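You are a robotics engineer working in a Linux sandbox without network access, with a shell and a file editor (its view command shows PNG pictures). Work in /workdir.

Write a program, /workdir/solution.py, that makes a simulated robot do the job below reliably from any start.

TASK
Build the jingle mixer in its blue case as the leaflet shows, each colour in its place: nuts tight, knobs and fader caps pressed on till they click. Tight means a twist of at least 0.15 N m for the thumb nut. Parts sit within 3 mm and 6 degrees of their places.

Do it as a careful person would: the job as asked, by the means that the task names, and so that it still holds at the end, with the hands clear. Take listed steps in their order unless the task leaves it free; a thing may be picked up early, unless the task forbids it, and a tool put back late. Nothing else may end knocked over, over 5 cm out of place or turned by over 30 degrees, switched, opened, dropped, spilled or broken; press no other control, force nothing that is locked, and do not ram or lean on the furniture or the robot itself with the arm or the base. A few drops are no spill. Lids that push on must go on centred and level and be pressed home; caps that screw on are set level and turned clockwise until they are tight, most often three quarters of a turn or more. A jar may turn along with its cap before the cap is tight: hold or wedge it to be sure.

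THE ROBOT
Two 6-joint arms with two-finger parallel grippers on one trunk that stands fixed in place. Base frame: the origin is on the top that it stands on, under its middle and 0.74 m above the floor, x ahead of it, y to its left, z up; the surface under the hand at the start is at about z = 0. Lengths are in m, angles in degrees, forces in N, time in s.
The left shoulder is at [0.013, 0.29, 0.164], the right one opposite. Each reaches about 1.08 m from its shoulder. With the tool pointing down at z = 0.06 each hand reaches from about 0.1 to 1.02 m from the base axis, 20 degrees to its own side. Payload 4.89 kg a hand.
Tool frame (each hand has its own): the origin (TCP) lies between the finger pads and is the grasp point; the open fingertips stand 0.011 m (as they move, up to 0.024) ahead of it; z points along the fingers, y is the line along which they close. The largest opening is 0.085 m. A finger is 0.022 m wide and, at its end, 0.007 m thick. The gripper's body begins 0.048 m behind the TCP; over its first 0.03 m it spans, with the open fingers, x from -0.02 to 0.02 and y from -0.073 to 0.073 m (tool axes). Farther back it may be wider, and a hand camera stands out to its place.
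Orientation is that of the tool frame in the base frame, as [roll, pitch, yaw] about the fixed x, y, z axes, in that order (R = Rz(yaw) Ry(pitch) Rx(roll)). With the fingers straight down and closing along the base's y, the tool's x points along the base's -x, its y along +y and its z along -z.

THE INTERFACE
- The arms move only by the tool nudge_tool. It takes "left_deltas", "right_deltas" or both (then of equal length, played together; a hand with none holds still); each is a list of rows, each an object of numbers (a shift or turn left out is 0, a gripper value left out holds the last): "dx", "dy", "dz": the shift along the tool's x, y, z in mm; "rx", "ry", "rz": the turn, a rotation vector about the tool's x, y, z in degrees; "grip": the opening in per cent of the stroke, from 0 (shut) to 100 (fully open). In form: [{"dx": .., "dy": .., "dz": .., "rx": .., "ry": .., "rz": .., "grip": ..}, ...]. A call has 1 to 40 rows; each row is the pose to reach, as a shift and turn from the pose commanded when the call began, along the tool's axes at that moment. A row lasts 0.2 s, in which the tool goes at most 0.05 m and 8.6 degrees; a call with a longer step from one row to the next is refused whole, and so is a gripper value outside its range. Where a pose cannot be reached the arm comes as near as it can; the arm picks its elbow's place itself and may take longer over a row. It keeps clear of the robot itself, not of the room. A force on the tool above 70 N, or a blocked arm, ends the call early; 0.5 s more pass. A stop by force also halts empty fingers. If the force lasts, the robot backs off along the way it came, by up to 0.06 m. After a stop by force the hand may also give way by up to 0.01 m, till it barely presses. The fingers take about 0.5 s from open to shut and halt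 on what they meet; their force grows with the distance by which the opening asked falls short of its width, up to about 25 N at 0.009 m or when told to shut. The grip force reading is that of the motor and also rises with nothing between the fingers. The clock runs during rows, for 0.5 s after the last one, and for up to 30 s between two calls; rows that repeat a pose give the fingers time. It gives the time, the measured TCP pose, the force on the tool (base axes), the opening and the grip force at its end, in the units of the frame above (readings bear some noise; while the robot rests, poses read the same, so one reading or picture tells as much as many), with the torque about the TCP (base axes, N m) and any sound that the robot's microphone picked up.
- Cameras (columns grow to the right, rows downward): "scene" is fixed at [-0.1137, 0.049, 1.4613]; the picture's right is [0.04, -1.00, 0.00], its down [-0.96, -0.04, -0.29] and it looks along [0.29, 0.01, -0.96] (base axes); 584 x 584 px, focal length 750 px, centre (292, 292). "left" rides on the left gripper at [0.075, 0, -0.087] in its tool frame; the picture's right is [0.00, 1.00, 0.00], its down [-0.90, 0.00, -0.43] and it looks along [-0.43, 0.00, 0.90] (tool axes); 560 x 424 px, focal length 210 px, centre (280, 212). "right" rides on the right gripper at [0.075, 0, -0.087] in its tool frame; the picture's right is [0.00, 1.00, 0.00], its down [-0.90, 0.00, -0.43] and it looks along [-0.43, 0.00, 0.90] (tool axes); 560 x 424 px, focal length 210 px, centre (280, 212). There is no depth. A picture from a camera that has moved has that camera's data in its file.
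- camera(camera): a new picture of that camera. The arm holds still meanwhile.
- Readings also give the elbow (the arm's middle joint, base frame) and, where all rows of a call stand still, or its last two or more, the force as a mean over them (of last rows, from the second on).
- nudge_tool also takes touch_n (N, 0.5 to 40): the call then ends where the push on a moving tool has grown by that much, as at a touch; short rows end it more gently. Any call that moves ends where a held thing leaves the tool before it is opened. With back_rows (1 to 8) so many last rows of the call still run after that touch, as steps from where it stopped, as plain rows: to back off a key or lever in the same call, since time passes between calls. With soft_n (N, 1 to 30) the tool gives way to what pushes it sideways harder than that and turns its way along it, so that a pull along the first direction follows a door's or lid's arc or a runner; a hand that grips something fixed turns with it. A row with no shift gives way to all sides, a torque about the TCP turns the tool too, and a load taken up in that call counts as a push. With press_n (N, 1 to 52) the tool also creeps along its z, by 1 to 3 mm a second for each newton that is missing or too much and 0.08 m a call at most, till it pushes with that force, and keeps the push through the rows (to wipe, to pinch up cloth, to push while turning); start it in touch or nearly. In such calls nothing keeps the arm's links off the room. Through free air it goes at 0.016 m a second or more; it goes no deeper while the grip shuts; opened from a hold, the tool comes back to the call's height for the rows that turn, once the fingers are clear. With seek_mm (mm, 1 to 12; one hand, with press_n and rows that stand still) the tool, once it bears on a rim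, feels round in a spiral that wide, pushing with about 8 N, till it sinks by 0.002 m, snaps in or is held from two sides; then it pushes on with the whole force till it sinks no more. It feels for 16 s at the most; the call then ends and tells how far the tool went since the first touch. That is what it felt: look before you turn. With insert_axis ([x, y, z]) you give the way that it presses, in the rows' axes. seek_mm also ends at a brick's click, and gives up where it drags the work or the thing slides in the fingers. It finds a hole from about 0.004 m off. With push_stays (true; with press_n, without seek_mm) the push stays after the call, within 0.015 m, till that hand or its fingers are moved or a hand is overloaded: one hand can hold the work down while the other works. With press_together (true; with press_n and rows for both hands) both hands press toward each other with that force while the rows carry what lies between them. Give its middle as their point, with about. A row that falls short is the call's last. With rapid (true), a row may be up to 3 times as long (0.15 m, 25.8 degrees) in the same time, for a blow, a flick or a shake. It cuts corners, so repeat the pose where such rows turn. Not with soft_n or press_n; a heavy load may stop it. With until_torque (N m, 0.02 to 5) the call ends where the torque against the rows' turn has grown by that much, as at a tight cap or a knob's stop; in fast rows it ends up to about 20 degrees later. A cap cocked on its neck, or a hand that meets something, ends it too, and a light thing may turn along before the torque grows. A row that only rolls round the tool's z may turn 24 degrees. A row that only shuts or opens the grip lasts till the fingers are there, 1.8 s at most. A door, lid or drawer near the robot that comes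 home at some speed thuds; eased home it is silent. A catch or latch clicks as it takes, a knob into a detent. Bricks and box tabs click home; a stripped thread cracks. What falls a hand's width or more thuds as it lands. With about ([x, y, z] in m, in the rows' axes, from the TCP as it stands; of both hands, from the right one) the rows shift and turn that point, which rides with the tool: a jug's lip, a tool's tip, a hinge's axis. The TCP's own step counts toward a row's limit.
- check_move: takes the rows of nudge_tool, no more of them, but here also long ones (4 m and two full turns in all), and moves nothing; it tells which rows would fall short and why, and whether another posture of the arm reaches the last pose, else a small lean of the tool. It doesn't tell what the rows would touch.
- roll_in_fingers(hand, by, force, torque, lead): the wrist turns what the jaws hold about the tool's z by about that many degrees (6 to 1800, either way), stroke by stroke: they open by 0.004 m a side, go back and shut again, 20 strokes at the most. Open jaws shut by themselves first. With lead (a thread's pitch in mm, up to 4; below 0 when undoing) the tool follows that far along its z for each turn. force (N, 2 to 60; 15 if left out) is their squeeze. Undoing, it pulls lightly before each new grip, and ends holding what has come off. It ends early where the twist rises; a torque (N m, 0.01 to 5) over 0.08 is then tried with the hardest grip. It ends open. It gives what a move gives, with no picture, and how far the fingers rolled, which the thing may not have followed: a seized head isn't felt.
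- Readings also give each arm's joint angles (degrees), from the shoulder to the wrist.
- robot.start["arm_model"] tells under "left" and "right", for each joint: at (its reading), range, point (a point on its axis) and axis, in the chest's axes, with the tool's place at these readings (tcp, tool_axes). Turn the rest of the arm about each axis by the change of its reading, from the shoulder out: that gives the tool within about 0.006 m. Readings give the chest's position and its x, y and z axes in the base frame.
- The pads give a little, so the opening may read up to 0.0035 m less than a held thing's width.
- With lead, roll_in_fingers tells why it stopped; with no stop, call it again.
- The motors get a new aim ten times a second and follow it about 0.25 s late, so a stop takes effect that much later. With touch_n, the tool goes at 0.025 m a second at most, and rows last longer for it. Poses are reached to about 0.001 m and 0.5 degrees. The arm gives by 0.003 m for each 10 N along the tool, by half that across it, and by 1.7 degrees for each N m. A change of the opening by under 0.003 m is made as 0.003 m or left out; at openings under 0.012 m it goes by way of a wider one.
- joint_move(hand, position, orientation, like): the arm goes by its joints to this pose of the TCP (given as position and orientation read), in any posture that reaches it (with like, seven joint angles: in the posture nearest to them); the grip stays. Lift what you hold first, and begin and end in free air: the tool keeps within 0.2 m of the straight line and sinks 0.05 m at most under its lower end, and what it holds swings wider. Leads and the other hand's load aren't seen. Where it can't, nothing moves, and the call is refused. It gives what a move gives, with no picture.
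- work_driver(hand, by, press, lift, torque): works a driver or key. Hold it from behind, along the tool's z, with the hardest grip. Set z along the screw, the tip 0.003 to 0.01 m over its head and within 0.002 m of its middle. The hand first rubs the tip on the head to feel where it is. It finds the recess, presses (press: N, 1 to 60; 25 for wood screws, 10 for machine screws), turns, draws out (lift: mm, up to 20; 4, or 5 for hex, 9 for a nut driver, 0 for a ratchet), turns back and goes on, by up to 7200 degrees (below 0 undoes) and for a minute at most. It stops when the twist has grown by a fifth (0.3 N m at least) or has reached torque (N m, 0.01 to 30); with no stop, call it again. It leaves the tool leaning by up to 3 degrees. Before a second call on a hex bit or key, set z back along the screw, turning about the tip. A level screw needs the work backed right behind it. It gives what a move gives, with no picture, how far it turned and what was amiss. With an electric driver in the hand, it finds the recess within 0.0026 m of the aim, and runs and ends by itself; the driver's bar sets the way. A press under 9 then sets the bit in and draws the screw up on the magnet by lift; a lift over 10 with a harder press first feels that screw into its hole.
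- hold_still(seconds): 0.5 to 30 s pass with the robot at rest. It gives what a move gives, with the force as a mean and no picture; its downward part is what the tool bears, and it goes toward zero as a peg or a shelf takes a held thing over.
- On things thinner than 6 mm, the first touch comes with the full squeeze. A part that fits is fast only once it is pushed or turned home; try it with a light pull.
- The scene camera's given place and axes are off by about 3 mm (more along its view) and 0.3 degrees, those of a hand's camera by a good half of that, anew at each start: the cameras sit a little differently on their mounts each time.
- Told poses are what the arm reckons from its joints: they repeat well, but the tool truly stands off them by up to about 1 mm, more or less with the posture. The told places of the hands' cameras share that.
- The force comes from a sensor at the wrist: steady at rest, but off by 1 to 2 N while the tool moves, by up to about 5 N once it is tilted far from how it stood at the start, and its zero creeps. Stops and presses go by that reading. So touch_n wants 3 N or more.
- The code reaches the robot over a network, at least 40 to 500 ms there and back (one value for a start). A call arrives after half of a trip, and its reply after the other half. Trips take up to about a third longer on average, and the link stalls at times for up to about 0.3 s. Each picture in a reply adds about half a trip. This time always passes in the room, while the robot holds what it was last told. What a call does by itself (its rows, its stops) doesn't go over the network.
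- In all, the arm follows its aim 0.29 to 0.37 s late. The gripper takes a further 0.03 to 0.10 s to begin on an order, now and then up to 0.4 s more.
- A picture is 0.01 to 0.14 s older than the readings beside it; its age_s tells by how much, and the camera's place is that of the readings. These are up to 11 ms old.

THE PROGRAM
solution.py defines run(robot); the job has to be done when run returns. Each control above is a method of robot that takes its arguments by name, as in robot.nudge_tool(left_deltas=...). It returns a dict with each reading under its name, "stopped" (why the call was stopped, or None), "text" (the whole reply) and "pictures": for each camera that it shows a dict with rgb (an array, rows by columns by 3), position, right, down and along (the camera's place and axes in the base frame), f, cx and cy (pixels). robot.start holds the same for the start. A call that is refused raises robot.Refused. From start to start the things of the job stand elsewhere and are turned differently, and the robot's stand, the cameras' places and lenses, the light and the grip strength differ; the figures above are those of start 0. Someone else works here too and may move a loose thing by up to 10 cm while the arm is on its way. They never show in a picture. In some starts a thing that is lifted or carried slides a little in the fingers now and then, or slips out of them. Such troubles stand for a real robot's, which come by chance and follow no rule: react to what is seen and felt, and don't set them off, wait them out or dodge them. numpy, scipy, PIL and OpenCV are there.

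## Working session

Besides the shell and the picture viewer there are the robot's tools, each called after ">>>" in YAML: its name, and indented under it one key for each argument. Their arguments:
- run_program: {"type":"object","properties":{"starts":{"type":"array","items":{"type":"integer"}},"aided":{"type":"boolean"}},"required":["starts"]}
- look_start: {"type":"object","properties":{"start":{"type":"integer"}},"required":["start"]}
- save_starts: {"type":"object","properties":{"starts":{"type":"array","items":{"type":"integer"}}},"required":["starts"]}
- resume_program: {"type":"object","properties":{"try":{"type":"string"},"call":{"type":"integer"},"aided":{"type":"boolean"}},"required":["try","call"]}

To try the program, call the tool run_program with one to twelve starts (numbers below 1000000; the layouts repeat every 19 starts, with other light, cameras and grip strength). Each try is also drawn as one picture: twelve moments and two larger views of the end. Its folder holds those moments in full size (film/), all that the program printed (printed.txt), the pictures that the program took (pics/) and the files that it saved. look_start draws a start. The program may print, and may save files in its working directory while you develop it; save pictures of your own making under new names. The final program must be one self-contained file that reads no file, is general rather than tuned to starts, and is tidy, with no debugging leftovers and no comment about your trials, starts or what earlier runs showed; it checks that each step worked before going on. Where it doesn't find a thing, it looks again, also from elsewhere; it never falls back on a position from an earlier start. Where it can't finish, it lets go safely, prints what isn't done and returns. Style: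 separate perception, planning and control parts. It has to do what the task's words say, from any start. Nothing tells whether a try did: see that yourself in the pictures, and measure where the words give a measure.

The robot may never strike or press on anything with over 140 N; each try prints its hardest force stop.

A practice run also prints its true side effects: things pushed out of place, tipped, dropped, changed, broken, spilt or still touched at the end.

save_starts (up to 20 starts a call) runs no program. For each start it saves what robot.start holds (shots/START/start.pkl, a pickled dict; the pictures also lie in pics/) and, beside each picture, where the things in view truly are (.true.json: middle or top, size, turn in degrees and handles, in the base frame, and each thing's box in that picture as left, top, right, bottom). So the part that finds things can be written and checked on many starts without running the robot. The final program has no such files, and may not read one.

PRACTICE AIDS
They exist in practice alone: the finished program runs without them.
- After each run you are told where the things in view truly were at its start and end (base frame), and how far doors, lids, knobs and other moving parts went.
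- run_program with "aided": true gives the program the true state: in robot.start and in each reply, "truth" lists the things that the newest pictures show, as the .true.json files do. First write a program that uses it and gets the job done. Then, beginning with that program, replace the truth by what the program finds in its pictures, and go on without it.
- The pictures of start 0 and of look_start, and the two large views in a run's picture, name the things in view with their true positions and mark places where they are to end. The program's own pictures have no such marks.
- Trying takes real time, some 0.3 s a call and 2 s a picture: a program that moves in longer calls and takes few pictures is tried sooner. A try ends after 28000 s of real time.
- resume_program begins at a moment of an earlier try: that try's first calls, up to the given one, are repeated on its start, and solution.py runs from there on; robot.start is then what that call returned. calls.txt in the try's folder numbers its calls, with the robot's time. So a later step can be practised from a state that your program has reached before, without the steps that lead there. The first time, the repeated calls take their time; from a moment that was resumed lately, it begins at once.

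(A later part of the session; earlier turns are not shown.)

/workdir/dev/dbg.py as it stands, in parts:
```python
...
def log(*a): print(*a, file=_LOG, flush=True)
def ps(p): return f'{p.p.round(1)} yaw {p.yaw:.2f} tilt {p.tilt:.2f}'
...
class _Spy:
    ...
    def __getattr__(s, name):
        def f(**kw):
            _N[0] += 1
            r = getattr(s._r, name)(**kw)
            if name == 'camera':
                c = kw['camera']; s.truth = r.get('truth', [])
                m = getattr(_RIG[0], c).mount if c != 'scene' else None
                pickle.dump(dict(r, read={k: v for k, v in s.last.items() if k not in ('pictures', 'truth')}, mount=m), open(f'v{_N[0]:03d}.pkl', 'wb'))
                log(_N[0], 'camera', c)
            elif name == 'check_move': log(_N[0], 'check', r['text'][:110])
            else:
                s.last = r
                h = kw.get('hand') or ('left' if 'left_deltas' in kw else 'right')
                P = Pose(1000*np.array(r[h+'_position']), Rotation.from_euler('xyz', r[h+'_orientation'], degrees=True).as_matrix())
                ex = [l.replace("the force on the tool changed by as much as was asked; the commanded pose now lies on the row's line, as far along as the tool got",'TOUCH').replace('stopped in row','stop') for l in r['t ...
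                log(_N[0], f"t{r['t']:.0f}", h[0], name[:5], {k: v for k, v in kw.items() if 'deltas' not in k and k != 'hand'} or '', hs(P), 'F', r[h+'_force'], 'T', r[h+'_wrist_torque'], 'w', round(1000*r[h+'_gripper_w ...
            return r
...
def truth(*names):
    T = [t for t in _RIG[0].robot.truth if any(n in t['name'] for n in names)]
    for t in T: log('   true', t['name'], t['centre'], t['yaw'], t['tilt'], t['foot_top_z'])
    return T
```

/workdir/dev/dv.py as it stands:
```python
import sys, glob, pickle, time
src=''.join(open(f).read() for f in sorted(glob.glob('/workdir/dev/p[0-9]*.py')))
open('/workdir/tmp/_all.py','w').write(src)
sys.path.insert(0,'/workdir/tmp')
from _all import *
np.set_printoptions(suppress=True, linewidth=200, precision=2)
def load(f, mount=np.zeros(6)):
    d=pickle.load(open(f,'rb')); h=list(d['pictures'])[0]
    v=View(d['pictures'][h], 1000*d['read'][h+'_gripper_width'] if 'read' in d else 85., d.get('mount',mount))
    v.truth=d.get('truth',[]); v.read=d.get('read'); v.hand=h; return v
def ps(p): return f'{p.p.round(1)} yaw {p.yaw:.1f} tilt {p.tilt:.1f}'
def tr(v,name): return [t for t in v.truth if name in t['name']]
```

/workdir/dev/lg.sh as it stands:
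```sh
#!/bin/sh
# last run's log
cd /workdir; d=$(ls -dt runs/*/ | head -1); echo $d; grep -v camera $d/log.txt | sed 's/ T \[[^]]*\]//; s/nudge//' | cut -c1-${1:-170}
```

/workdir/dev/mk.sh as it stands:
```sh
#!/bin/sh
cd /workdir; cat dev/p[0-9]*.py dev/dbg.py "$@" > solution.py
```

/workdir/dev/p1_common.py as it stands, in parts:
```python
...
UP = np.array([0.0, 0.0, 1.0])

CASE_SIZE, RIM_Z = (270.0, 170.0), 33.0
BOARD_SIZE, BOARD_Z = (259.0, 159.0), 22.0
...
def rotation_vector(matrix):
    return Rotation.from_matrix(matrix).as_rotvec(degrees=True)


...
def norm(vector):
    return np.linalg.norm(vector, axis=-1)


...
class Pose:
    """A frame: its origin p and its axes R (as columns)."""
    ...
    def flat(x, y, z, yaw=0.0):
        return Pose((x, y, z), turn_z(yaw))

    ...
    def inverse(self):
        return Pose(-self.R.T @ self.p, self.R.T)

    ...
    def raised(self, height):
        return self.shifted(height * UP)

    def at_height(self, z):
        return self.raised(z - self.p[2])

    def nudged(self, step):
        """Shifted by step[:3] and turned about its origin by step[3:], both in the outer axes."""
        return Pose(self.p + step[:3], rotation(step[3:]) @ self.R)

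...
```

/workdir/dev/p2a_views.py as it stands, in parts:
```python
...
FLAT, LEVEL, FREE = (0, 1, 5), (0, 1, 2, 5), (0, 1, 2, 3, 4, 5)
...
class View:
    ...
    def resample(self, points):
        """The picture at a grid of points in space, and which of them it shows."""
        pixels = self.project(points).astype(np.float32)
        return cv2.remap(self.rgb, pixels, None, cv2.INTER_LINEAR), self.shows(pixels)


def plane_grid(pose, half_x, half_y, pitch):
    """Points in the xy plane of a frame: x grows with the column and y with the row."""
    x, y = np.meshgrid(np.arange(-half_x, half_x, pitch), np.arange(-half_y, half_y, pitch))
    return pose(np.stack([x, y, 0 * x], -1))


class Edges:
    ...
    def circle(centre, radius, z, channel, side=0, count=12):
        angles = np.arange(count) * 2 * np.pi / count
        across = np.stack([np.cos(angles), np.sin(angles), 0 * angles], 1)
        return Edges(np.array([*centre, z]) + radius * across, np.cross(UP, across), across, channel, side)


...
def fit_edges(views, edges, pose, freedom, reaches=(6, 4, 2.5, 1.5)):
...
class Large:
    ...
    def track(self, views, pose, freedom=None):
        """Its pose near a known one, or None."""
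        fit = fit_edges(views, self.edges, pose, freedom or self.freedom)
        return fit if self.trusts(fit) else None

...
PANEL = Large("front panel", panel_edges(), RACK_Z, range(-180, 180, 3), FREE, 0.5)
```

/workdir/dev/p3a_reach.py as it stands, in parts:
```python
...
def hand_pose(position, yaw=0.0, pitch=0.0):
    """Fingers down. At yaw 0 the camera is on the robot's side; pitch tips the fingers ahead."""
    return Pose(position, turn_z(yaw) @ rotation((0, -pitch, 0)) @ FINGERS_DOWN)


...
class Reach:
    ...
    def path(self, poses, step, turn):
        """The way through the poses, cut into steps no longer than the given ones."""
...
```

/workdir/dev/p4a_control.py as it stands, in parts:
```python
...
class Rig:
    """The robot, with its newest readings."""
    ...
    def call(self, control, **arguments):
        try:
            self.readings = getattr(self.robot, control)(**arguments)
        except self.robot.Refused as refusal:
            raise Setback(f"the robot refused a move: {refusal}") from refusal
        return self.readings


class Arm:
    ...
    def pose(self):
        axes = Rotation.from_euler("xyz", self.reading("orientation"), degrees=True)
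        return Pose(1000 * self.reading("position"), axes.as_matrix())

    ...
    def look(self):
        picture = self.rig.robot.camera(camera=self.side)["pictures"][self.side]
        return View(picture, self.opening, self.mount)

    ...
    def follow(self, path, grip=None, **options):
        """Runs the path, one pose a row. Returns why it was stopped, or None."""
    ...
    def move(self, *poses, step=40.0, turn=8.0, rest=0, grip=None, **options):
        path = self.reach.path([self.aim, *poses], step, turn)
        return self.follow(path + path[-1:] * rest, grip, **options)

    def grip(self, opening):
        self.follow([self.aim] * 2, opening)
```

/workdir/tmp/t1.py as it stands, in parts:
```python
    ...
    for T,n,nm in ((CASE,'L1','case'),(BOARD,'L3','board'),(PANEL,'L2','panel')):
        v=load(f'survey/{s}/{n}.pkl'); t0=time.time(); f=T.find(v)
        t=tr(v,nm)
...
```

View /workdir/runs/014_start0/film.png

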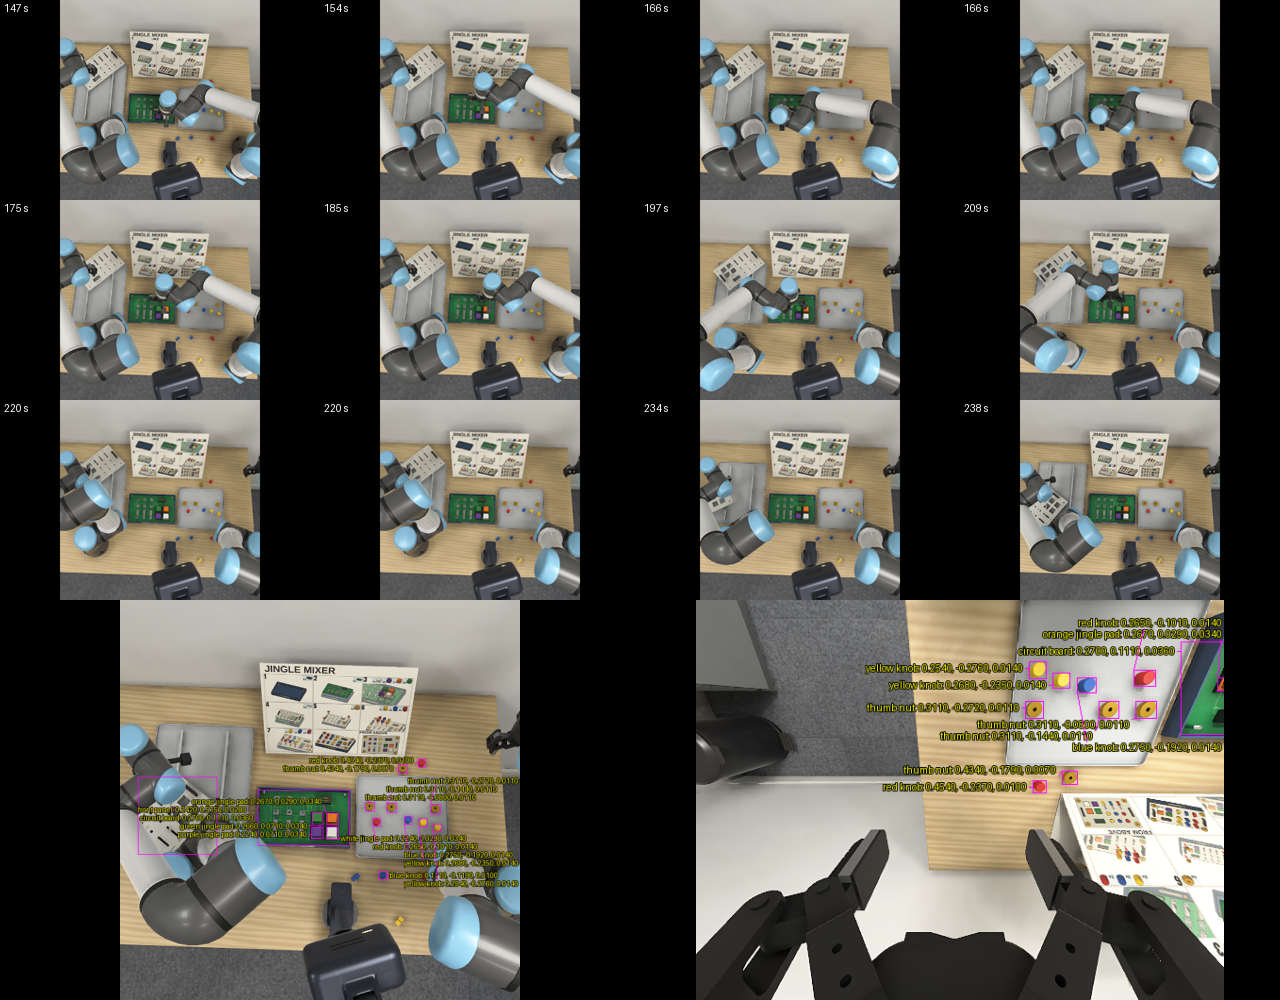

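```bash
cd /workdir; sed -i 's/(270.0, 170.0), 33.0/(270.0, 170.0), 33.8/' dev/p1_common.py
cat > tmp/e3.py <<'EOF'
def settle(a,t,tol=0.35):
    for j in range(4):
        e=np.r_[t.p-a.pose.p, rotation_vector(t.R@a.pose.R.T)]; log('err',e)
        if norm(e[:2])<tol and abs(e[5])<0.12: return
        g=a.aim.nudged(e*0.7); a.follow([g.nudged(np.array([3,3,4,0,0,1.5])),g,g])
def run(robot):
    rig=Rig(robot); a,b=rig.left,rig.right
    a.mount=np.array([0.58,0.33,0.37,-0.01,-0.14,-0.06])
    case=Pose.flat(269.3,109.7,0,-89.98); goal=case.at_height(36.8)
    f=PANEL.track([a.look()],Pose.flat(519.8,445,69.6,132.6)); held=a.pose.inverse()@f.pose
    a.move(*[Pose.flat(460,450,85,y)@held.inverse() for y in np.linspace(133,270,24)],Pose.flat(300,330,85,-90)@held.inverse(),goal.at_height(85)@held.inverse(),step=20,turn=6.5,rest=2)
    for z in (65,58):
        f=PANEL.track([a.look()],a.pose@held); held=a.pose.inverse()@f.pose; log(ps(f.pose),f.share,f.count); truth('panel')
        a.move(goal.at_height(z)@held.inverse(),step=5,rest=2)
    settle(a,goal.at_height(z)@held.inverse())
    f=PANEL.track([a.look()],a.pose@held); held=a.pose.inverse()@f.pose; log(ps(f.pose),f.share,f.count); truth('panel')
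    a.move(a.aim.raised(-24),step=2,touch_n=4)
    f=fit_edges([a.look()],PANEL.edges,a.pose@held,FREE); log(ps(f.pose),f.share,f.count); truth('panel')
EOF
dev/mk.sh tmp/e3.py
```

```text
(no output)
```

```bash
cd /workdir; tail -6 runs/014_start0/calls.txt
```

```text
139 224.5 s nudge_tool
140 227.6 s nudge_tool
141 227.7 s camera
142 234.1 s nudge_tool
143 237.6 s nudge_tool
144 237.7 s camera
```

>>> resume_program:
  try: "014_start0"
  call: 140
  aided: true

```text
start 0: the program crashed; ended at 238 s after 4 calls; force stops 0; side effects: none; picture: runs/015_start0/film.png
truly, at the start (base frame, m): circuit board middle [0.265, 0.425, 0.032], turned -90.0 degrees; front panel middle [0.522, 0.444, 0.029], turned 133.0 degrees; green jingle pad middle [0.371, -0.208, 0.015], turned -90.0 degrees; orange jingle pad middle [0.371, -0.08, 0.015], turned -90.0 degrees; purple jingle pad middle [0.371, -0.272, 0.015], turned -90.0 degrees; white jingle pad middle [0.371, -0.144, 0.015], turned -90.0 degrees; thumb nut middle [0.311, -0.08, 0.011], turned -90.0 degrees; thumb nut middle [0.311, -0.144, 0.011], turned -90.0 degrees; thumb nut middle [0.434, -0.179, 0.007], turned -92.0 degrees; thumb nut middle [0.311, -0.272, 0.011], turned -90.0 degrees; red knob middle [0.265, -0.101, 0.014], turned -126.0 degrees; red knob middle [0.454, -0.237, 0.01], turned -6.0 degrees; blue knob middle [0.275, -0.192, 0.014], turned 16.0 degrees; blue knob middle [0.111, -0.119, 0.01], turned 52.0 degrees; yellow knob middle [0.268, -0.235, 0.014], turned -116.0 degrees; yellow knob middle [0.254, -0.276, 0.014], turned -90.0 degrees
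truly, at the end (base frame, m): circuit board middle [0.27, 0.111, 0.036], turned -90.0 degrees; front panel middle [0.291, 0.513, 0.028], turned -18.0 degrees; green jingle pad middle [0.266, 0.071, 0.034], turned -90.0 degrees; orange jingle pad middle [0.267, 0.029, 0.034], turned -91.0 degrees; purple jingle pad middle [0.224, 0.071, 0.034], turned -90.0 degrees; white jingle pad middle [0.224, 0.028, 0.034], turned -91.0 degrees; thumb nut middle [0.311, -0.08, 0.011], turned -90.0 degrees; thumb nut middle [0.311, -0.144, 0.011], turned -90.0 degrees; thumb nut middle [0.434, -0.179, 0.007], turned -92.0 degrees; thumb nut middle [0.311, -0.272, 0.011], turned -90.0 degrees; red knob middle [0.265, -0.101, 0.014], turned -126.0 degrees; red knob middle [0.454, -0.237, 0.01], turned -6.0 degrees; blue knob middle [0.275, -0.192, 0.014], turned 16.0 degrees; blue knob middle [0.111, -0.119, 0.01], turned 52.0 degrees; yellow knob middle [0.268, -0.235, 0.014], turned -116.0 degrees; yellow knob middle [0.254, -0.276, 0.014], turned -90.0 degrees
Traceback (most recent call last):
  File "solution.py", line 612, in run
    f=PANEL.track([a.look()],a.pose@held); held=a.pose.inverse()@f.pose; log(ps(f.pose),f.share,f.count); truth('panel')
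                                                                 ^^^^^^
AttributeError: 'NoneType' object has no attribute 'pose'
```

```bash
cd /workdir; dev/lg.sh | tail -58
```

```text
runs/015_start0/
2 t234 l   [398.8 521.3 105.5] yaw 29.6 lean [-0.6  2.1] F [-0.4, -0.6, -3.2] w 10.4 24.9 
3 t238 l   [380.2 523.6 107.4] yaw 136.3 lean [-2.3 -2. ] F [0.7, -0.1, -0.2] w 0.0 20.4 ['stop 17 (left hand): the held thing left the tool; the commanded pose is now th
```

```bash
cd /workdir; sed -i 's/Pose.flat(460,450,85,y)/Pose.flat(520-(y-133)*.4,445,85,y)/; s/np.linspace(133,270,24)/np.linspace(138,270,24)/' tmp/e3.py; dev/mk.sh tmp/e3.py
```

```text
(no output)
```

>>> resume_program:
  try: "014_start0"
  call: 140
  aided: true

```text
start 0: the program ran to its end; ended at 251 s after 14 calls; force stops 0; side effects: mixer panel is still touched; picture: runs/016_start0/film.png
truly, at the start (base frame, m): circuit board middle [0.265, 0.425, 0.032], turned -90.0 degrees; front panel middle [0.522, 0.444, 0.029], turned 133.0 degrees; green jingle pad middle [0.371, -0.208, 0.015], turned -90.0 degrees; orange jingle pad middle [0.371, -0.08, 0.015], turned -90.0 degrees; purple jingle pad middle [0.371, -0.272, 0.015], turned -90.0 degrees; white jingle pad middle [0.371, -0.144, 0.015], turned -90.0 degrees; thumb nut middle [0.311, -0.08, 0.011], turned -90.0 degrees; thumb nut middle [0.311, -0.144, 0.011], turned -90.0 degrees; thumb nut middle [0.434, -0.179, 0.007], turned -92.0 degrees; thumb nut middle [0.311, -0.272, 0.011], turned -90.0 degrees; red knob middle [0.265, -0.101, 0.014], turned -126.0 degrees; red knob middle [0.454, -0.237, 0.01], turned -6.0 degrees; blue knob middle [0.275, -0.192, 0.014], turned 16.0 degrees; blue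 knob middle [0.111, -0.119, 0.01], turned 52.0 degrees; yellow knob middle [0.268, -0.235, 0.014], turned -116.0 degrees; yellow knob middle [0.254, -0.276, 0.014], turned -90.0 degrees
truly, at the end (base frame, m): circuit board middle [0.27, 0.111, 0.036], turned -90.0 degrees; front panel middle [0.27, 0.109, 0.058], turned -90.0 degrees; green jingle pad middle [0.266, 0.071, 0.034], turned -90.0 degrees; orange jingle pad middle [0.267, 0.029, 0.034], turned -91.0 degrees; purple jingle pad middle [0.224, 0.071, 0.034], turned -90.0 degrees; white jingle pad middle [0.224, 0.028, 0.034], turned -91.0 degrees; thumb nut middle [0.311, -0.08, 0.011], turned -90.0 degrees; thumb nut middle [0.311, -0.144, 0.011], turned -90.0 degrees; thumb nut middle [0.434, -0.179, 0.007], turned -92.0 degrees; thumb nut middle [0.311, -0.272, 0.011], turned -90.0 degrees; red knob middle [0.265, -0.101, 0.014], turned -126.0 degrees; red knob middle [0.454, -0.237, 0.01], turned -6.0 degrees; blue knob middle [0.275, -0.192, 0.014], turned 16.0 degrees; blue knob middle [0.111, -0.119, 0.01], turned 52.0 degrees; yellow knob middle [0.268, -0.235, 0.014], turned -116.0 degrees; yellow knob middle [0.254, -0.276, 0.014], turned -90.0 degrees
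```

```bash
cd /workdir; dev/lg.sh | tail -58
```

```text
runs/016_start0/
2 t236 l   [309.4 135.6 107.5] yaw -0.3 lean [-0.2  4.3] F [-0.1, 0.5, -3.3] w 10.4 24.9 
3 t239 l   [289.5 -11.4 107.4] yaw 0.3 lean [-0.1  4.5] F [-0.3, 0.1, -3.5] w 10.4 25.2 
[269.8 108.   81.4] yaw -89.75 tilt 0.87 0.9205298013245033 278
   true front panel [0.271, 0.108, 0.091] -90.0 1 [0.076, 0.105]
5 t242 l   [290.6 -11.2  87.5] yaw 0.3 lean [-0.4  5.3] F [-0.2, 0.1, -3.0] w 10.4 25.0 
[270.8 108.4  63.3] yaw -89.74 tilt 0.14 0.9437086092715232 285
   true front panel [0.271, 0.109, 0.073] -90.0 0 [0.06, 0.086]
7 t243 l   [290.7 -10.6  80.6] yaw 0.3 lean [-0.4  5.3] F [-0.4, 0.1, -3.3] w 10.4 24.9 
err [-2.02  0.62  1.82 -0.1   0.1  -0.24]
8 t244 l   [289.4 -10.3  81.8] yaw 0.2 lean [-0.6  5.3] F [-0.4, 0.0, -3.4] w 10.4 24.4 
err [-0.72  0.32  0.62 -0.1  -0.1  -0.14]
9 t246 l   [288.3 -10.   81.7] yaw -0.0 lean [-0.5  5.4] F [-0.2, 0.2, -3.5] w 10.4 25.1 
err [ 0.38  0.02  0.72 -0.2   0.    0.06]
10 t247 l   [289.2  -9.5  82.7] yaw 0.1 lean [-0.8  5. ] F [-0.2, 0.0, -3.5] w 10.4 24.6 
err [-0.52 -0.48 -0.28  0.2  -0.3  -0.05]
11 t248 l   [288.8 -10.4  82.6] yaw 0.2 lean [-0.3  5.1] F [-0.1, 0.0, -3.7] w 10.4 25.3 
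[268.9 109.2  57.9] yaw -89.81 tilt 0.28 0.9337748344370861 282
   true front panel [0.27, 0.109, 0.067] -90.0 0 [0.054, 0.08]
13 t250 l  {'touch_n': 4} [288.7 -11.   73. ] yaw 0.1 lean [-0.3  5.1] F [-0.1, 0.7, -3.5] w 10.4 24.9 ['stop 7 (left hand): TOUCH']
[269.2 108.7  48.5] yaw -89.99 tilt 0.25 0.9335548172757475 281
   true front panel [0.27, 0.109, 0.058] -90.0 0 [0.045, 0.07]
```

```bash
cd /workdir; cat > tmp/e4.py <<'EOF'
def run(robot):
    rig=Rig(robot); a,b=rig.left,rig.right
    a.mount=np.array([0.58,0.33,0.37,-0.01,-0.14,-0.06])
    f=PANEL.track([a.look()],Pose.flat(269.2,108.7,48.5,-90)); held=a.pose.inverse()@f.pose
    a.follow([a.aim]*3,press_n=8,seek_mm=3,insert_axis=list(map(float,-UP@a.aim.R)))
    f=fit_edges([a.look()],PANEL.edges,a.pose@held,FREE); log(ps(f.pose),f.share,f.count); truth('panel')
    a.grip(20); a.move(a.aim.raised(60),step=15,rest=1)
    a.move(hand_pose((300,110,140)),rest=1)
    f=fit_edges([a.look()],PANEL.edges,f.pose,FREE); log(ps(f.pose),f.share,f.count); truth('panel')
EOF
dev/mk.sh tmp/e4.py; tail -2 runs/016_start0/calls.txt
cat > dev/vw.py <<'EOF'
import sys,cv2,numpy as np,pickle,glob,os
# vw.py cols scale crop(x0,y0,x1,y1 or -) run n...   -> tmp/a.png
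cols,sc,crop,run=int(sys.argv[1]),float(sys.argv[2]),sys.argv[3],sys.argv[4]
run=max(glob.glob('/workdir/runs/*'),key=os.path.getmtime) if run=='-' else glob.glob(f'/workdir/runs/{run}')[0]
F=[f'{run}/v{int(n):03d}.pkl' for n in sys.argv[5:]] or sorted(glob.glob(run+'/v*.pkl'))
I=[]
for f in F:
    im=list(pickle.load(open(f,'rb'))['pictures'].values())[0]['rgb'][::-1,::-1,::-1]
    if crop!='-': x0,y0,x1,y1=map(int,crop.split(',')); im=im[y0:y1,x0:x1]
    im=cv2.resize(im,None,fx=sc,fy=sc,interpolation=cv2.INTER_CUBIC if sc>1 else cv2.INTER_AREA)
    cv2.putText(im,f[-8:-4],(5,15),0,0.5,(255,255,0),1); I.append(im)
while len(I)%cols: I.append(I[0]*0)
cv2.imwrite('/workdir/tmp/a.png',np.vstack([np.hstack(I[i:i+cols]) for i in range(0,len(I),cols)]))
EOF
```

```text
153 250.5 s nudge_tool
154 250.6 s camera
```

>>> resume_program:
  try: "016_start0"
  call: 154
  aided: true

```text
start 0: the program ran to its end; ended at 262 s after 7 calls; force stops 0; side effects: none; picture: runs/017_start0/film.png
truly, at the start (base frame, m): circuit board middle [0.265, 0.425, 0.032], turned -90.0 degrees; front panel middle [0.522, 0.444, 0.029], turned 133.0 degrees; green jingle pad middle [0.371, -0.208, 0.015], turned -90.0 degrees; orange jingle pad middle [0.371, -0.08, 0.015], turned -90.0 degrees; purple jingle pad middle [0.371, -0.272, 0.015], turned -90.0 degrees; white jingle pad middle [0.371, -0.144, 0.015], turned -90.0 degrees; thumb nut middle [0.311, -0.08, 0.011], turned -90.0 degrees; thumb nut middle [0.311, -0.144, 0.011], turned -90.0 degrees; thumb nut middle [0.434, -0.179, 0.007], turned -92.0 degrees; thumb nut middle [0.311, -0.272, 0.011], turned -90.0 degrees; red knob middle [0.265, -0.101, 0.014], turned -126.0 degrees; red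 knob middle [0.454, -0.237, 0.01], turned -6.0 degrees; blue knob middle [0.275, -0.192, 0.014], turned 16.0 degrees; blue knob middle [0.111, -0.119, 0.01], turned 52.0 degrees; yellow knob middle [0.268, -0.235, 0.014], turned -116.0 degrees; yellow knob middle [0.254, -0.276, 0.014], turned -90.0 degrees
truly, at the end (base frame, m): circuit board middle [0.27, 0.111, 0.036], turned -90.0 degrees; front panel middle [0.27, 0.109, 0.047], turned -90.0 degrees; green jingle pad middle [0.266, 0.071, 0.034], turned -90.0 degrees; orange jingle pad middle [0.266, 0.029, 0.034], turned -90.0 degrees; purple jingle pad middle [0.224, 0.071, 0.034], turned -90.0 degrees; white jingle pad middle [0.224, 0.028, 0.034], turned -91.0 degrees; thumb nut middle [0.311, -0.08, 0.011], turned -90.0 degrees; thumb nut middle [0.311, -0.144, 0.011], turned -90.0 degrees; thumb nut middle [0.434, -0.179, 0.007], turned -92.0 degrees; thumb nut middle [0.311, -0.272, 0.011], turned -90.0 degrees; red knob middle [0.265, -0.101, 0.014], turned -126.0 degrees; red knob middle [0.454, -0.237, 0.01], turned -6.0 degrees; blue knob middle [0.275, -0.192, 0.014], turned 16.0 degrees; blue knob middle [0.111, -0.119, 0.01], turned 52.0 degrees; yellow knob middle [0.268, -0.235, 0.014], turned -116.0 degrees; yellow knob middle [0.254, -0.276, 0.014], turned -90.0 degrees
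```

```bash
cd /workdir; dev/lg.sh 400 | tail -58; python3 dev/vw.py 3 1 - -
```

```text
runs/017_start0/
2 t257 l  {'press_n': 8, 'seek_mm': 3, 'insert_axis': [-0.0052359638314195805, -0.08889307832541482, 0.9960274119262925]} [288.8  -8.9  61.6] yaw 0.5 lean [-0.3  4.8] F [0.1, -0.9, -2.9] w 10.4 24.4 ['the left tool went since the first touch: [-0.0001, 0.0019, -0.0001]', 'stop 3 (left hand): it sank and bears again, or is held from two sides; the commanded pose is now the measured one']
[269.1 110.7  37.2] yaw -89.93 tilt 0.05 0.7441860465116279 224
   true front panel [0.27, 0.111, 0.047] -90.0 0 [0.034, 0.059]
4 t259 l   [288.9  -9.   61.9] yaw 0.4 lean [-0.3  4.8] F [-0.4, 0.0, 0.6] w 20.0 0.1 
5 t260 l   [288.8  -8.7 121.8] yaw 0.4 lean [-0.3  4.8] F [0.0, -0.5, -0.6] w 20.0 0.1 
6 t262 l   [299.5 109.2 140. ] yaw -0.1 lean [-0.3  0.3] F [0.2, -0.5, -0.1] w 20.0 0.1 
[269.2 109.1  37.4] yaw -89.99 tilt 0.11 0.8059701492537313 378
   true front panel [0.27, 0.109, 0.047] -90.0 0 [0.034, 0.059]
```

View /workdir/tmp/a.png

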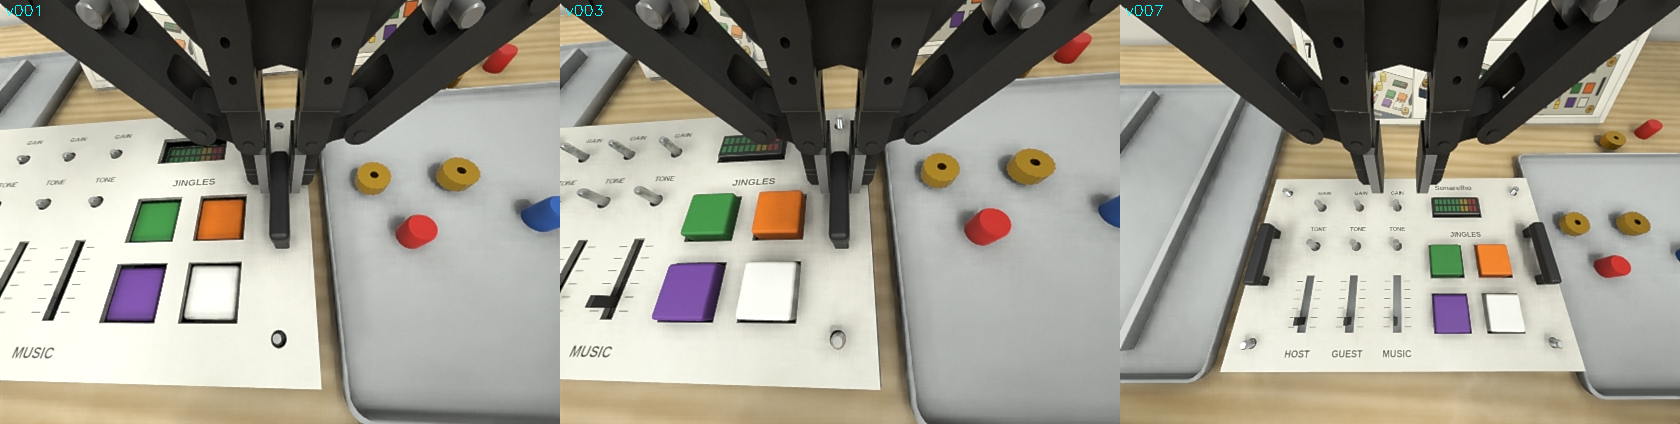

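```bash
cd /workdir; cat > tmp/e5.py <<'EOF'
def run(robot):
    rig=Rig(robot); a,b=rig.left,rig.right
    b.mount=np.array([1.63,0.45,-0.06,0.03,0.06,-0.13])
    a.move(hand_pose((400,450,250)))
    b.move(hand_pose((330,-100,250)),hand_pose((300,110,130)),grip=45,rest=1)
    P=PANEL.track([b.look()],Pose.flat(270,110,37,-90),LEVEL).pose; log(ps(P))
    g=hand_pose((311.5,-80,30))
    b.move(g.at_height(100),rest=1); b.look(); b.move(g,step=10,touch_n=5); b.look(); b.grip(0); b.look()
    t=hand_pose(P((-117,-67,0)),0).at_height(46+26)
    b.move(g.at_height(100),t.at_height(100),t.raised(5),rest=1); b.look(); truth('nut')
    b.move(t.raised(-10),step=1,touch_n=4); b.look(); truth('nut')
    b.follow([b.aim]*3,press_n=8,seek_mm=3); b.look(); truth('nut')
    for i in range(2):
        rig.call('roll_in_fingers',hand='right',by=360,lead=1.0,torque=0.25); b.look(); truth('nut')
EOF
dev/mk.sh tmp/e5.py; tail -1 runs/017_start0/calls.txt
```

```text
161 262.4 s camera
```

>>> resume_program:
  try: "017_start0"
  call: 161
  aided: true

```text
start 0: the program ran to its end; ended at 294 s after 19 calls; force stops 0; side effects: mixer nut0 is still touched; picture: runs/018_start0/film.png
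truly, at the start (base frame, m): circuit board middle [0.265, 0.425, 0.032], turned -90.0 degrees; front panel middle [0.522, 0.444, 0.029], turned 133.0 degrees; green jingle pad middle [0.371, -0.208, 0.015], turned -90.0 degrees; orange jingle pad middle [0.371, -0.08, 0.015], turned -90.0 degrees; purple jingle pad middle [0.371, -0.272, 0.015], turned -90.0 degrees; white jingle pad middle [0.371, -0.144, 0.015], turned -90.0 degrees; thumb nut middle [0.311, -0.08, 0.011], turned -90.0 degrees; thumb nut middle [0.311, -0.144, 0.011], turned -90.0 degrees; thumb nut middle [0.434, -0.179, 0.007], turned -92.0 degrees; thumb nut middle [0.311, -0.272, 0.011], turned -90.0 degrees; red knob middle [0.265, -0.101, 0.014], turned -126.0 degrees; red knob middle [0.454, -0.237, 0.01], turned -6.0 degrees; blue knob middle [0.275, -0.192, 0.014], turned 16.0 degrees; blue knob middle [0.111, -0.119, 0.01], turned 52.0 degrees; yellow knob middle [0.268, -0.235, 0.014], turned -116.0 degrees; yellow knob middle [0.254, -0.276, 0.014], turned -90.0 degrees
truly, at the end (base frame, m): circuit board middle [0.27, 0.11, 0.036], turned -90.0 degrees; front panel middle [0.27, 0.109, 0.047], turned -90.0 degrees; green jingle pad middle [0.266, 0.07, 0.034], turned -90.0 degrees; orange jingle pad middle [0.267, 0.028, 0.034], turned -90.0 degrees; purple jingle pad middle [0.224, 0.069, 0.034], turned -90.0 degrees; white jingle pad middle [0.225, 0.027, 0.034], turned -90.0 degrees; thumb nut middle [0.218, 0.19, 0.044], turned -90.0 degrees; thumb nut middle [0.311, -0.144, 0.011], turned -90.0 degrees; thumb nut middle [0.434, -0.179, 0.007], turned -92.0 degrees; red knob middle [0.265, -0.101, 0.014], turned -126.0 degrees; red knob middle [0.454, -0.237, 0.01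], turned -6.0 degrees; blue knob middle [0.275, -0.192, 0.014], turned 16.0 degrees; blue knob middle [0.111, -0.119, 0.01], turned 52.0 degrees; yellow knob middle [0.268, -0.235, 0.014], turned -116.0 degrees; blue fader cap middle [0.103, -0.042, 0.008], turned 42.0 degrees; yellow fader cap middle [-0.013, -0.164, 0.008], turned 53.0 degrees
```

```bash
cd /workdir; dev/lg.sh 500 | grep -v -E "nut \[0.(31|43)" ; python3 dev/vw.py 4 1.6 150,70,410,290 -
```

```text
runs/018_start0/
1 t265 l   [399.4 450.3 248.7] yaw 0.1 lean [ 0.  -0.3] F [0.4, -0.5, 0.0] w 20.0 0.0 
2 t269 r   [299.5 110.1 130.1] yaw 0.0 lean [ 0.  -0.1] F [0.0, 0.4, -0.2] w 45.2 0.0 
[270.3 109.4  36.9] yaw -90.00 tilt 0.00
4 t271 r   [311.  -80.  100.2] yaw 0.0 lean [ 0.1 -0. ] F [-0.1, 1.0, -0.3] w 45.2 0.0 
6 t275 r  {'touch_n': 5} [311.4 -79.8  29.7] yaw 0.0 lean [ 0.  -0.1] F [0.2, 0.7, -0.2] w 45.2 0.0 
8 t277 r   [311.5 -79.8  30. ] yaw -0.0 lean [ 0.1 -0.1] F [0.0, 0.7, 0.1] w 24.8 24.6 
10 t279 r   [216.5 188.3 100.2] yaw 0.0 lean [ 0.  -0.1] F [0.4, 0.1, -0.6] w 24.8 24.6 ['right hand out of reach, approached as far as the arm can: row 10 (row 10: the arm would meet the other arm; short by 0.005 m and 0.0 degrees)']
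   true thumb nut [0.216, 0.188, 0.081] -90.0 1 [0.074, 0.088]
12 t281 r  {'touch_n': 4} [216.4 189.3  98.9] yaw -0.0 lean [ 0.1 -0.1] F [0.1, 0.2, -0.4] w 24.8 25.2 ['right hand out of reach, approached as far as the arm can: row 5 (row 5: the arm would meet the other arm; short by 0.004 m and 0.0 degrees)']
   true thumb nut [0.216, 0.189, 0.08] -90.0 1 [0.073, 0.087]
14 t289 r  {'press_n': 8, 'seek_mm': 3} [218.4 189.6  62.9] yaw 0.0 lean [ 0.  -0.3] F [0.4, 0.5, 0.2] w 24.8 24.7 ['the right tool went since the first touch: [0.0022, 0.0001, -0.011]', 'stop 3 (right hand): it sank and bears again, or is held from two sides; the commanded pose is now the measured one']
   true thumb nut [0.218, 0.19, 0.044] -90.0 0 [0.037, 0.051]
16 t291 r roll_ {'by': 360, 'lead': 1.0, 'torque': 0.25} [218.4 189.7  62.9] yaw 0.0 lean [ 0.  -0.2] F [0.0, 0.3, -0.3] w 24.8 24.9 ['fingers rolled: 0.0', 'strokes: 0', 'stopped: the wrist has no room to roll']
   true thumb nut [0.218, 0.19, 0.044] -90.0 0 [0.037, 0.051]
18 t294 r roll_ {'by': 360, 'lead': 1.0, 'torque': 0.25} [218.4 189.7  62.9] yaw 0.0 lean [ 0.  -0.2] F [0.1, 0.4, -0.4] w 24.8 24.5 ['fingers rolled: 0.0', 'strokes: 0', 'stopped: the wrist has no room to roll']
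   true thumb nut [0.218, 0.19, 0.044] -90.0 0 [0.037, 0.051]
```

View /workdir/tmp/a.png

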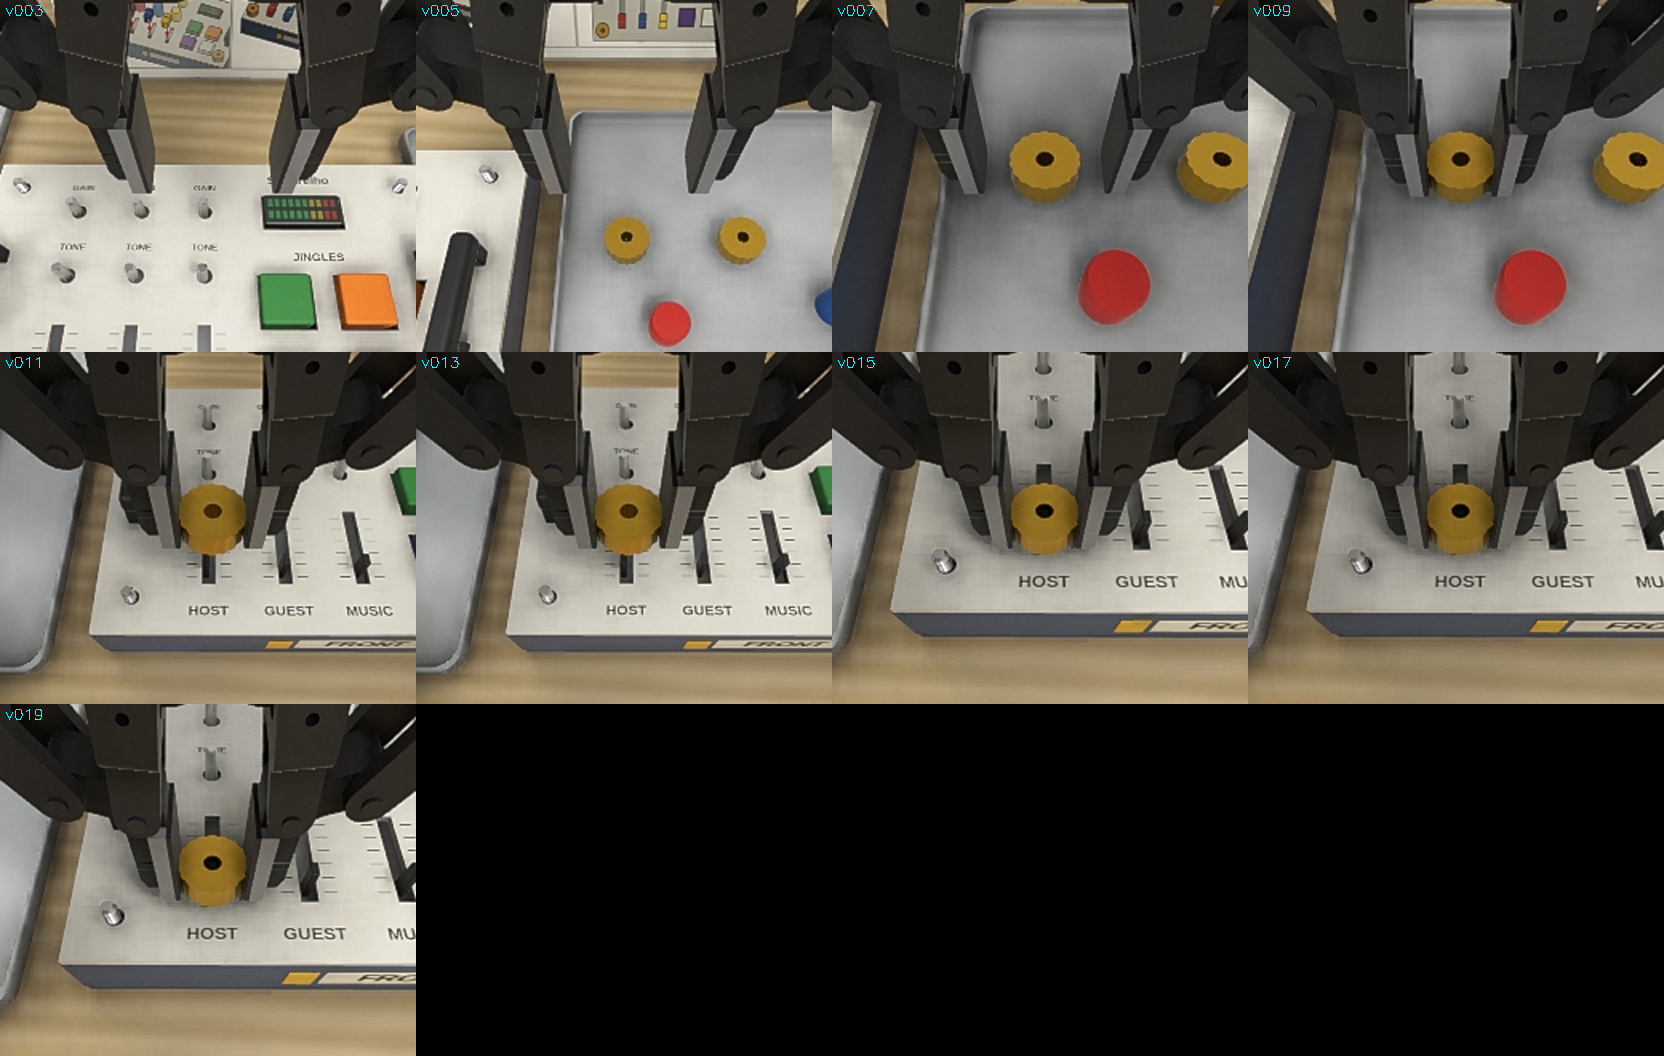

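```bash
cd /workdir; sed -i 's/a.move(hand_pose((400,450,250)))/a.move(hand_pose((400,450,250)),hand_pose((200,655,250),60))/' tmp/e5.py; dev/mk.sh tmp/e5.py
```

```text
(no output)
```

>>> resume_program:
  try: "017_start0"
  call: 161
  aided: true

```text
start 0: the program ran to its end; ended at 353 s after 20 calls; force stops 0; side effects: mixer nut0 is still touched; picture: runs/019_start0/film.png
truly, at the start (base frame, m): circuit board middle [0.265, 0.425, 0.032], turned -90.0 degrees; front panel middle [0.522, 0.444, 0.029], turned 133.0 degrees; green jingle pad middle [0.371, -0.208, 0.015], turned -90.0 degrees; orange jingle pad middle [0.371, -0.08, 0.015], turned -90.0 degrees; purple jingle pad middle [0.371, -0.272, 0.015], turned -90.0 degrees; white jingle pad middle [0.371, -0.144, 0.015], turned -90.0 degrees; thumb nut middle [0.311, -0.08, 0.011], turned -90.0 degrees; thumb nut middle [0.311, -0.144, 0.011], turned -90.0 degrees; thumb nut middle [0.434, -0.179, 0.007], turned -92.0 degrees; thumb nut middle [0.311, -0.272, 0.011], turned -90.0 degrees; red knob middle [0.265, -0.101, 0.014], turned -126.0 degrees; red knob middle [0.454, -0.237, 0.01], turned -6.0 degrees; blue knob middle [0.275, -0.192, 0.014], turned 16.0 degrees; blue knob middle [0.111, -0.119, 0.01], turned 52.0 degrees; yellow knob middle [0.268, -0.235, 0.014], turned -116.0 degrees; yellow knob middle [0.254, -0.276, 0.014], turned -90.0 degrees
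truly, at the end (base frame, m): circuit board middle [0.27, 0.109, 0.036], turned -90.0 degrees; front panel middle [0.27, 0.108, 0.047], turned -90.0 degrees; green jingle pad middle [0.267, 0.069, 0.034], turned -90.0 degrees; orange jingle pad middle [0.267, 0.027, 0.034], turned -90.0 degrees; purple jingle pad middle [0.225, 0.069, 0.034], turned -90.0 degrees; white jingle pad middle [0.225, 0.027, 0.034], turned -90.0 degrees; thumb nut middle [0.226, 0.174, 0.044], turned -26.0 degrees; thumb nut middle [0.311, -0.144, 0.011], turned -90.0 degrees; thumb nut middle [0.434, -0.179, 0.007], turned -92.0 degrees; red knob middle [0.265, -0.101, 0.014], turned -126.0 degrees; red knob middle [0.454, -0.237, 0.01], turned -6.0 degrees; blue knob middle [0.275, -0.192, 0.014], turned 16.0 degrees; blue knob middle [0.111, -0.119, 0.01], turned 52.0 degrees; yellow knob middle [0.268, -0.235, 0.014], turned -116.0 degrees; yellow knob middle [0.254, -0.276, 0.014], turned -90.0 degrees; red fader cap middle [0.111, -0.238, 0.008], turned -42.0 degrees
```

```bash
cd /workdir; dev/lg.sh 500 | grep -v -E "nut \[0.(31|43)" | tail -n +8
```

```text
10 t281 r   [237.7 127.2 100.3] yaw 0.0 lean [ 0.1 -0. ] F [-0.1, 0.5, -0.8] w 24.8 25.1 ['right hand out of reach, approached as far as the arm can: row 9 (row 9: the arm would meet the other arm; short by 0.033 m and 0.0 degrees)']
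   true thumb nut [0.237, 0.127, 0.081] -90.0 1 [0.074, 0.088]
12 t290 r  {'touch_n': 4} [225.5 162.5  86.3] yaw -0.0 lean [ 0.1 -0.1] F [0.0, 0.4, -0.4] w 24.8 24.6 
13 t294 r  {'touch_n': 4} [220.9 176.3  81.2] yaw -0.0 lean [ 0.1 -0.1] F [0.4, 0.7, -0.6] w 24.8 24.8 ['right hand out of reach, approached as far as the arm can: row 19 (row 19: the arm would meet the other arm; short by 0.004 m and 0.0 degrees)']
   true thumb nut [0.22, 0.176, 0.062] -90.0 1 [0.055, 0.069]
15 t309 r  {'press_n': 8, 'seek_mm': 3} [222.9 176.9  67.5] yaw -0.9 lean [0.1 2.1] F [-0.5, 0.4, 1.2] w 24.8 24.6 ['the right tool went since the first touch: [0.0023, 0.0007, -0.0043]', 'stop 3 (right hand): it sank and bears again, or is held from two sides; the commanded pose is now the measured one']
   true thumb nut [0.222, 0.178, 0.05] -91.0 6 [0.041, 0.059]
17 t350 r roll_ {'by': 360, 'lead': 1.0, 'torque': 0.25} [219.7 179.1  75.4] yaw 89.0 lean [0.9 2. ] F [-0.1, 0.9, 0.3] w 0.0 20.1 ['fingers rolled: 270.0', 'strokes: 3', 'stopped: the grip shut on nothing']
   true thumb nut [0.226, 0.174, 0.044] -26.0 0 [0.037, 0.051]
19 t353 r roll_ {'by': 360, 'lead': 1.0, 'torque': 0.25} [219.7 179.1  75.4] yaw 89.0 lean [0.9 2. ] F [0.0, 0.8, 0.4] w 0.0 19.4 ['fingers rolled: 0.0', 'strokes: 0', 'stopped: the jaws are shut, and hold nothing']
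   true thumb nut [0.226, 0.174, 0.044] -26.0 0 [0.037, 0.051]
```

```bash
cd /workdir; head -1 runs/019_start0/log.txt; python3 -c "
import cv2; im=cv2.imread('runs/019_start0/film.png'); cv2.imwrite('tmp/a.png',cv2.resize(im[600:,100:540],None,fx=1.6,fy=1.6))"
```

```text
1 t267 l nudge  [198.6 655.2 246.8] yaw 60.3 lean [ 0.3 -0.5] F [0.2, -0.3, -0.2] T [0.05, 0.02, 0.0] w 20.0 0.0 
```

View /workdir/tmp/a.png

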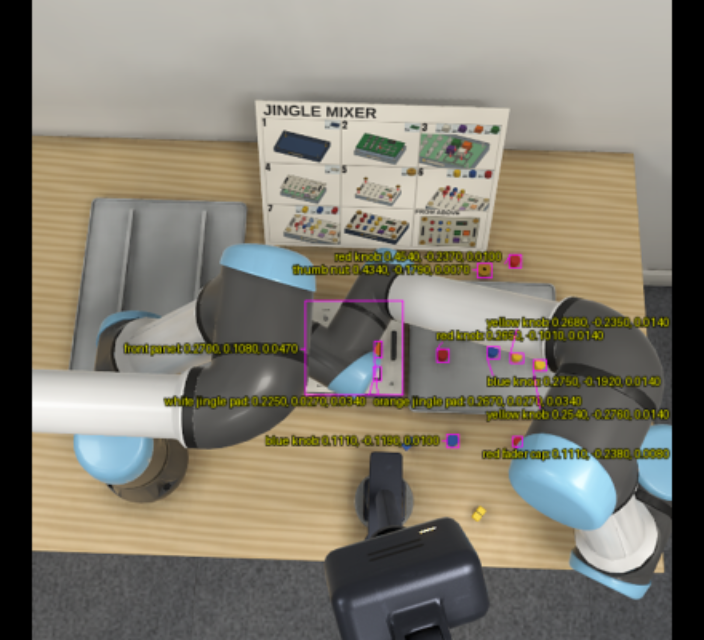

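```bash
cd /workdir; cat > tmp/t2.py <<'EOF'
import sys; sys.path.insert(0,'/workdir/dev')
from dv import *
I=[]
for s in range(1,20):
    g=plane_grid(Pose.flat(300,250,0,90),950,500,5)[::1,::-1]
    out=np.zeros(g.shape,np.float32)
    for n in ('R4','R2','R1','L1','L3','L2'):
        im,ok=load(f'survey/{s}/{n}.pkl').resample(g); ok&=out.sum(2)==0; out[ok]=im[ok]
    out=out.astype(np.uint8)[...,::-1].copy()
    for p in ((193,829),(60,420),(60,-420),(480,-420)):
        d=norm(g[...,:2]-p); r,c=np.unravel_index(d.argmin(),d.shape); cv2.circle(out,(int(c),int(r)),5,(0,0,255),2)
    cv2.putText(out,str(s),(5,15),0,.5,(255,255,0)); I.append(out)
I.append(I[0]*0)
cv2.imwrite('tmp/a.png',np.vstack([np.hstack(I[i:i+4]) for i in range(0,20,4)]))
EOF
python3 tmp/t2.py; sed -i 's/hand_pose((200,655,250),60)/hand_pose((193,840,350),60)/' tmp/e5.py; dev/mk.sh tmp/e5.py
```

```text
(no output)
```

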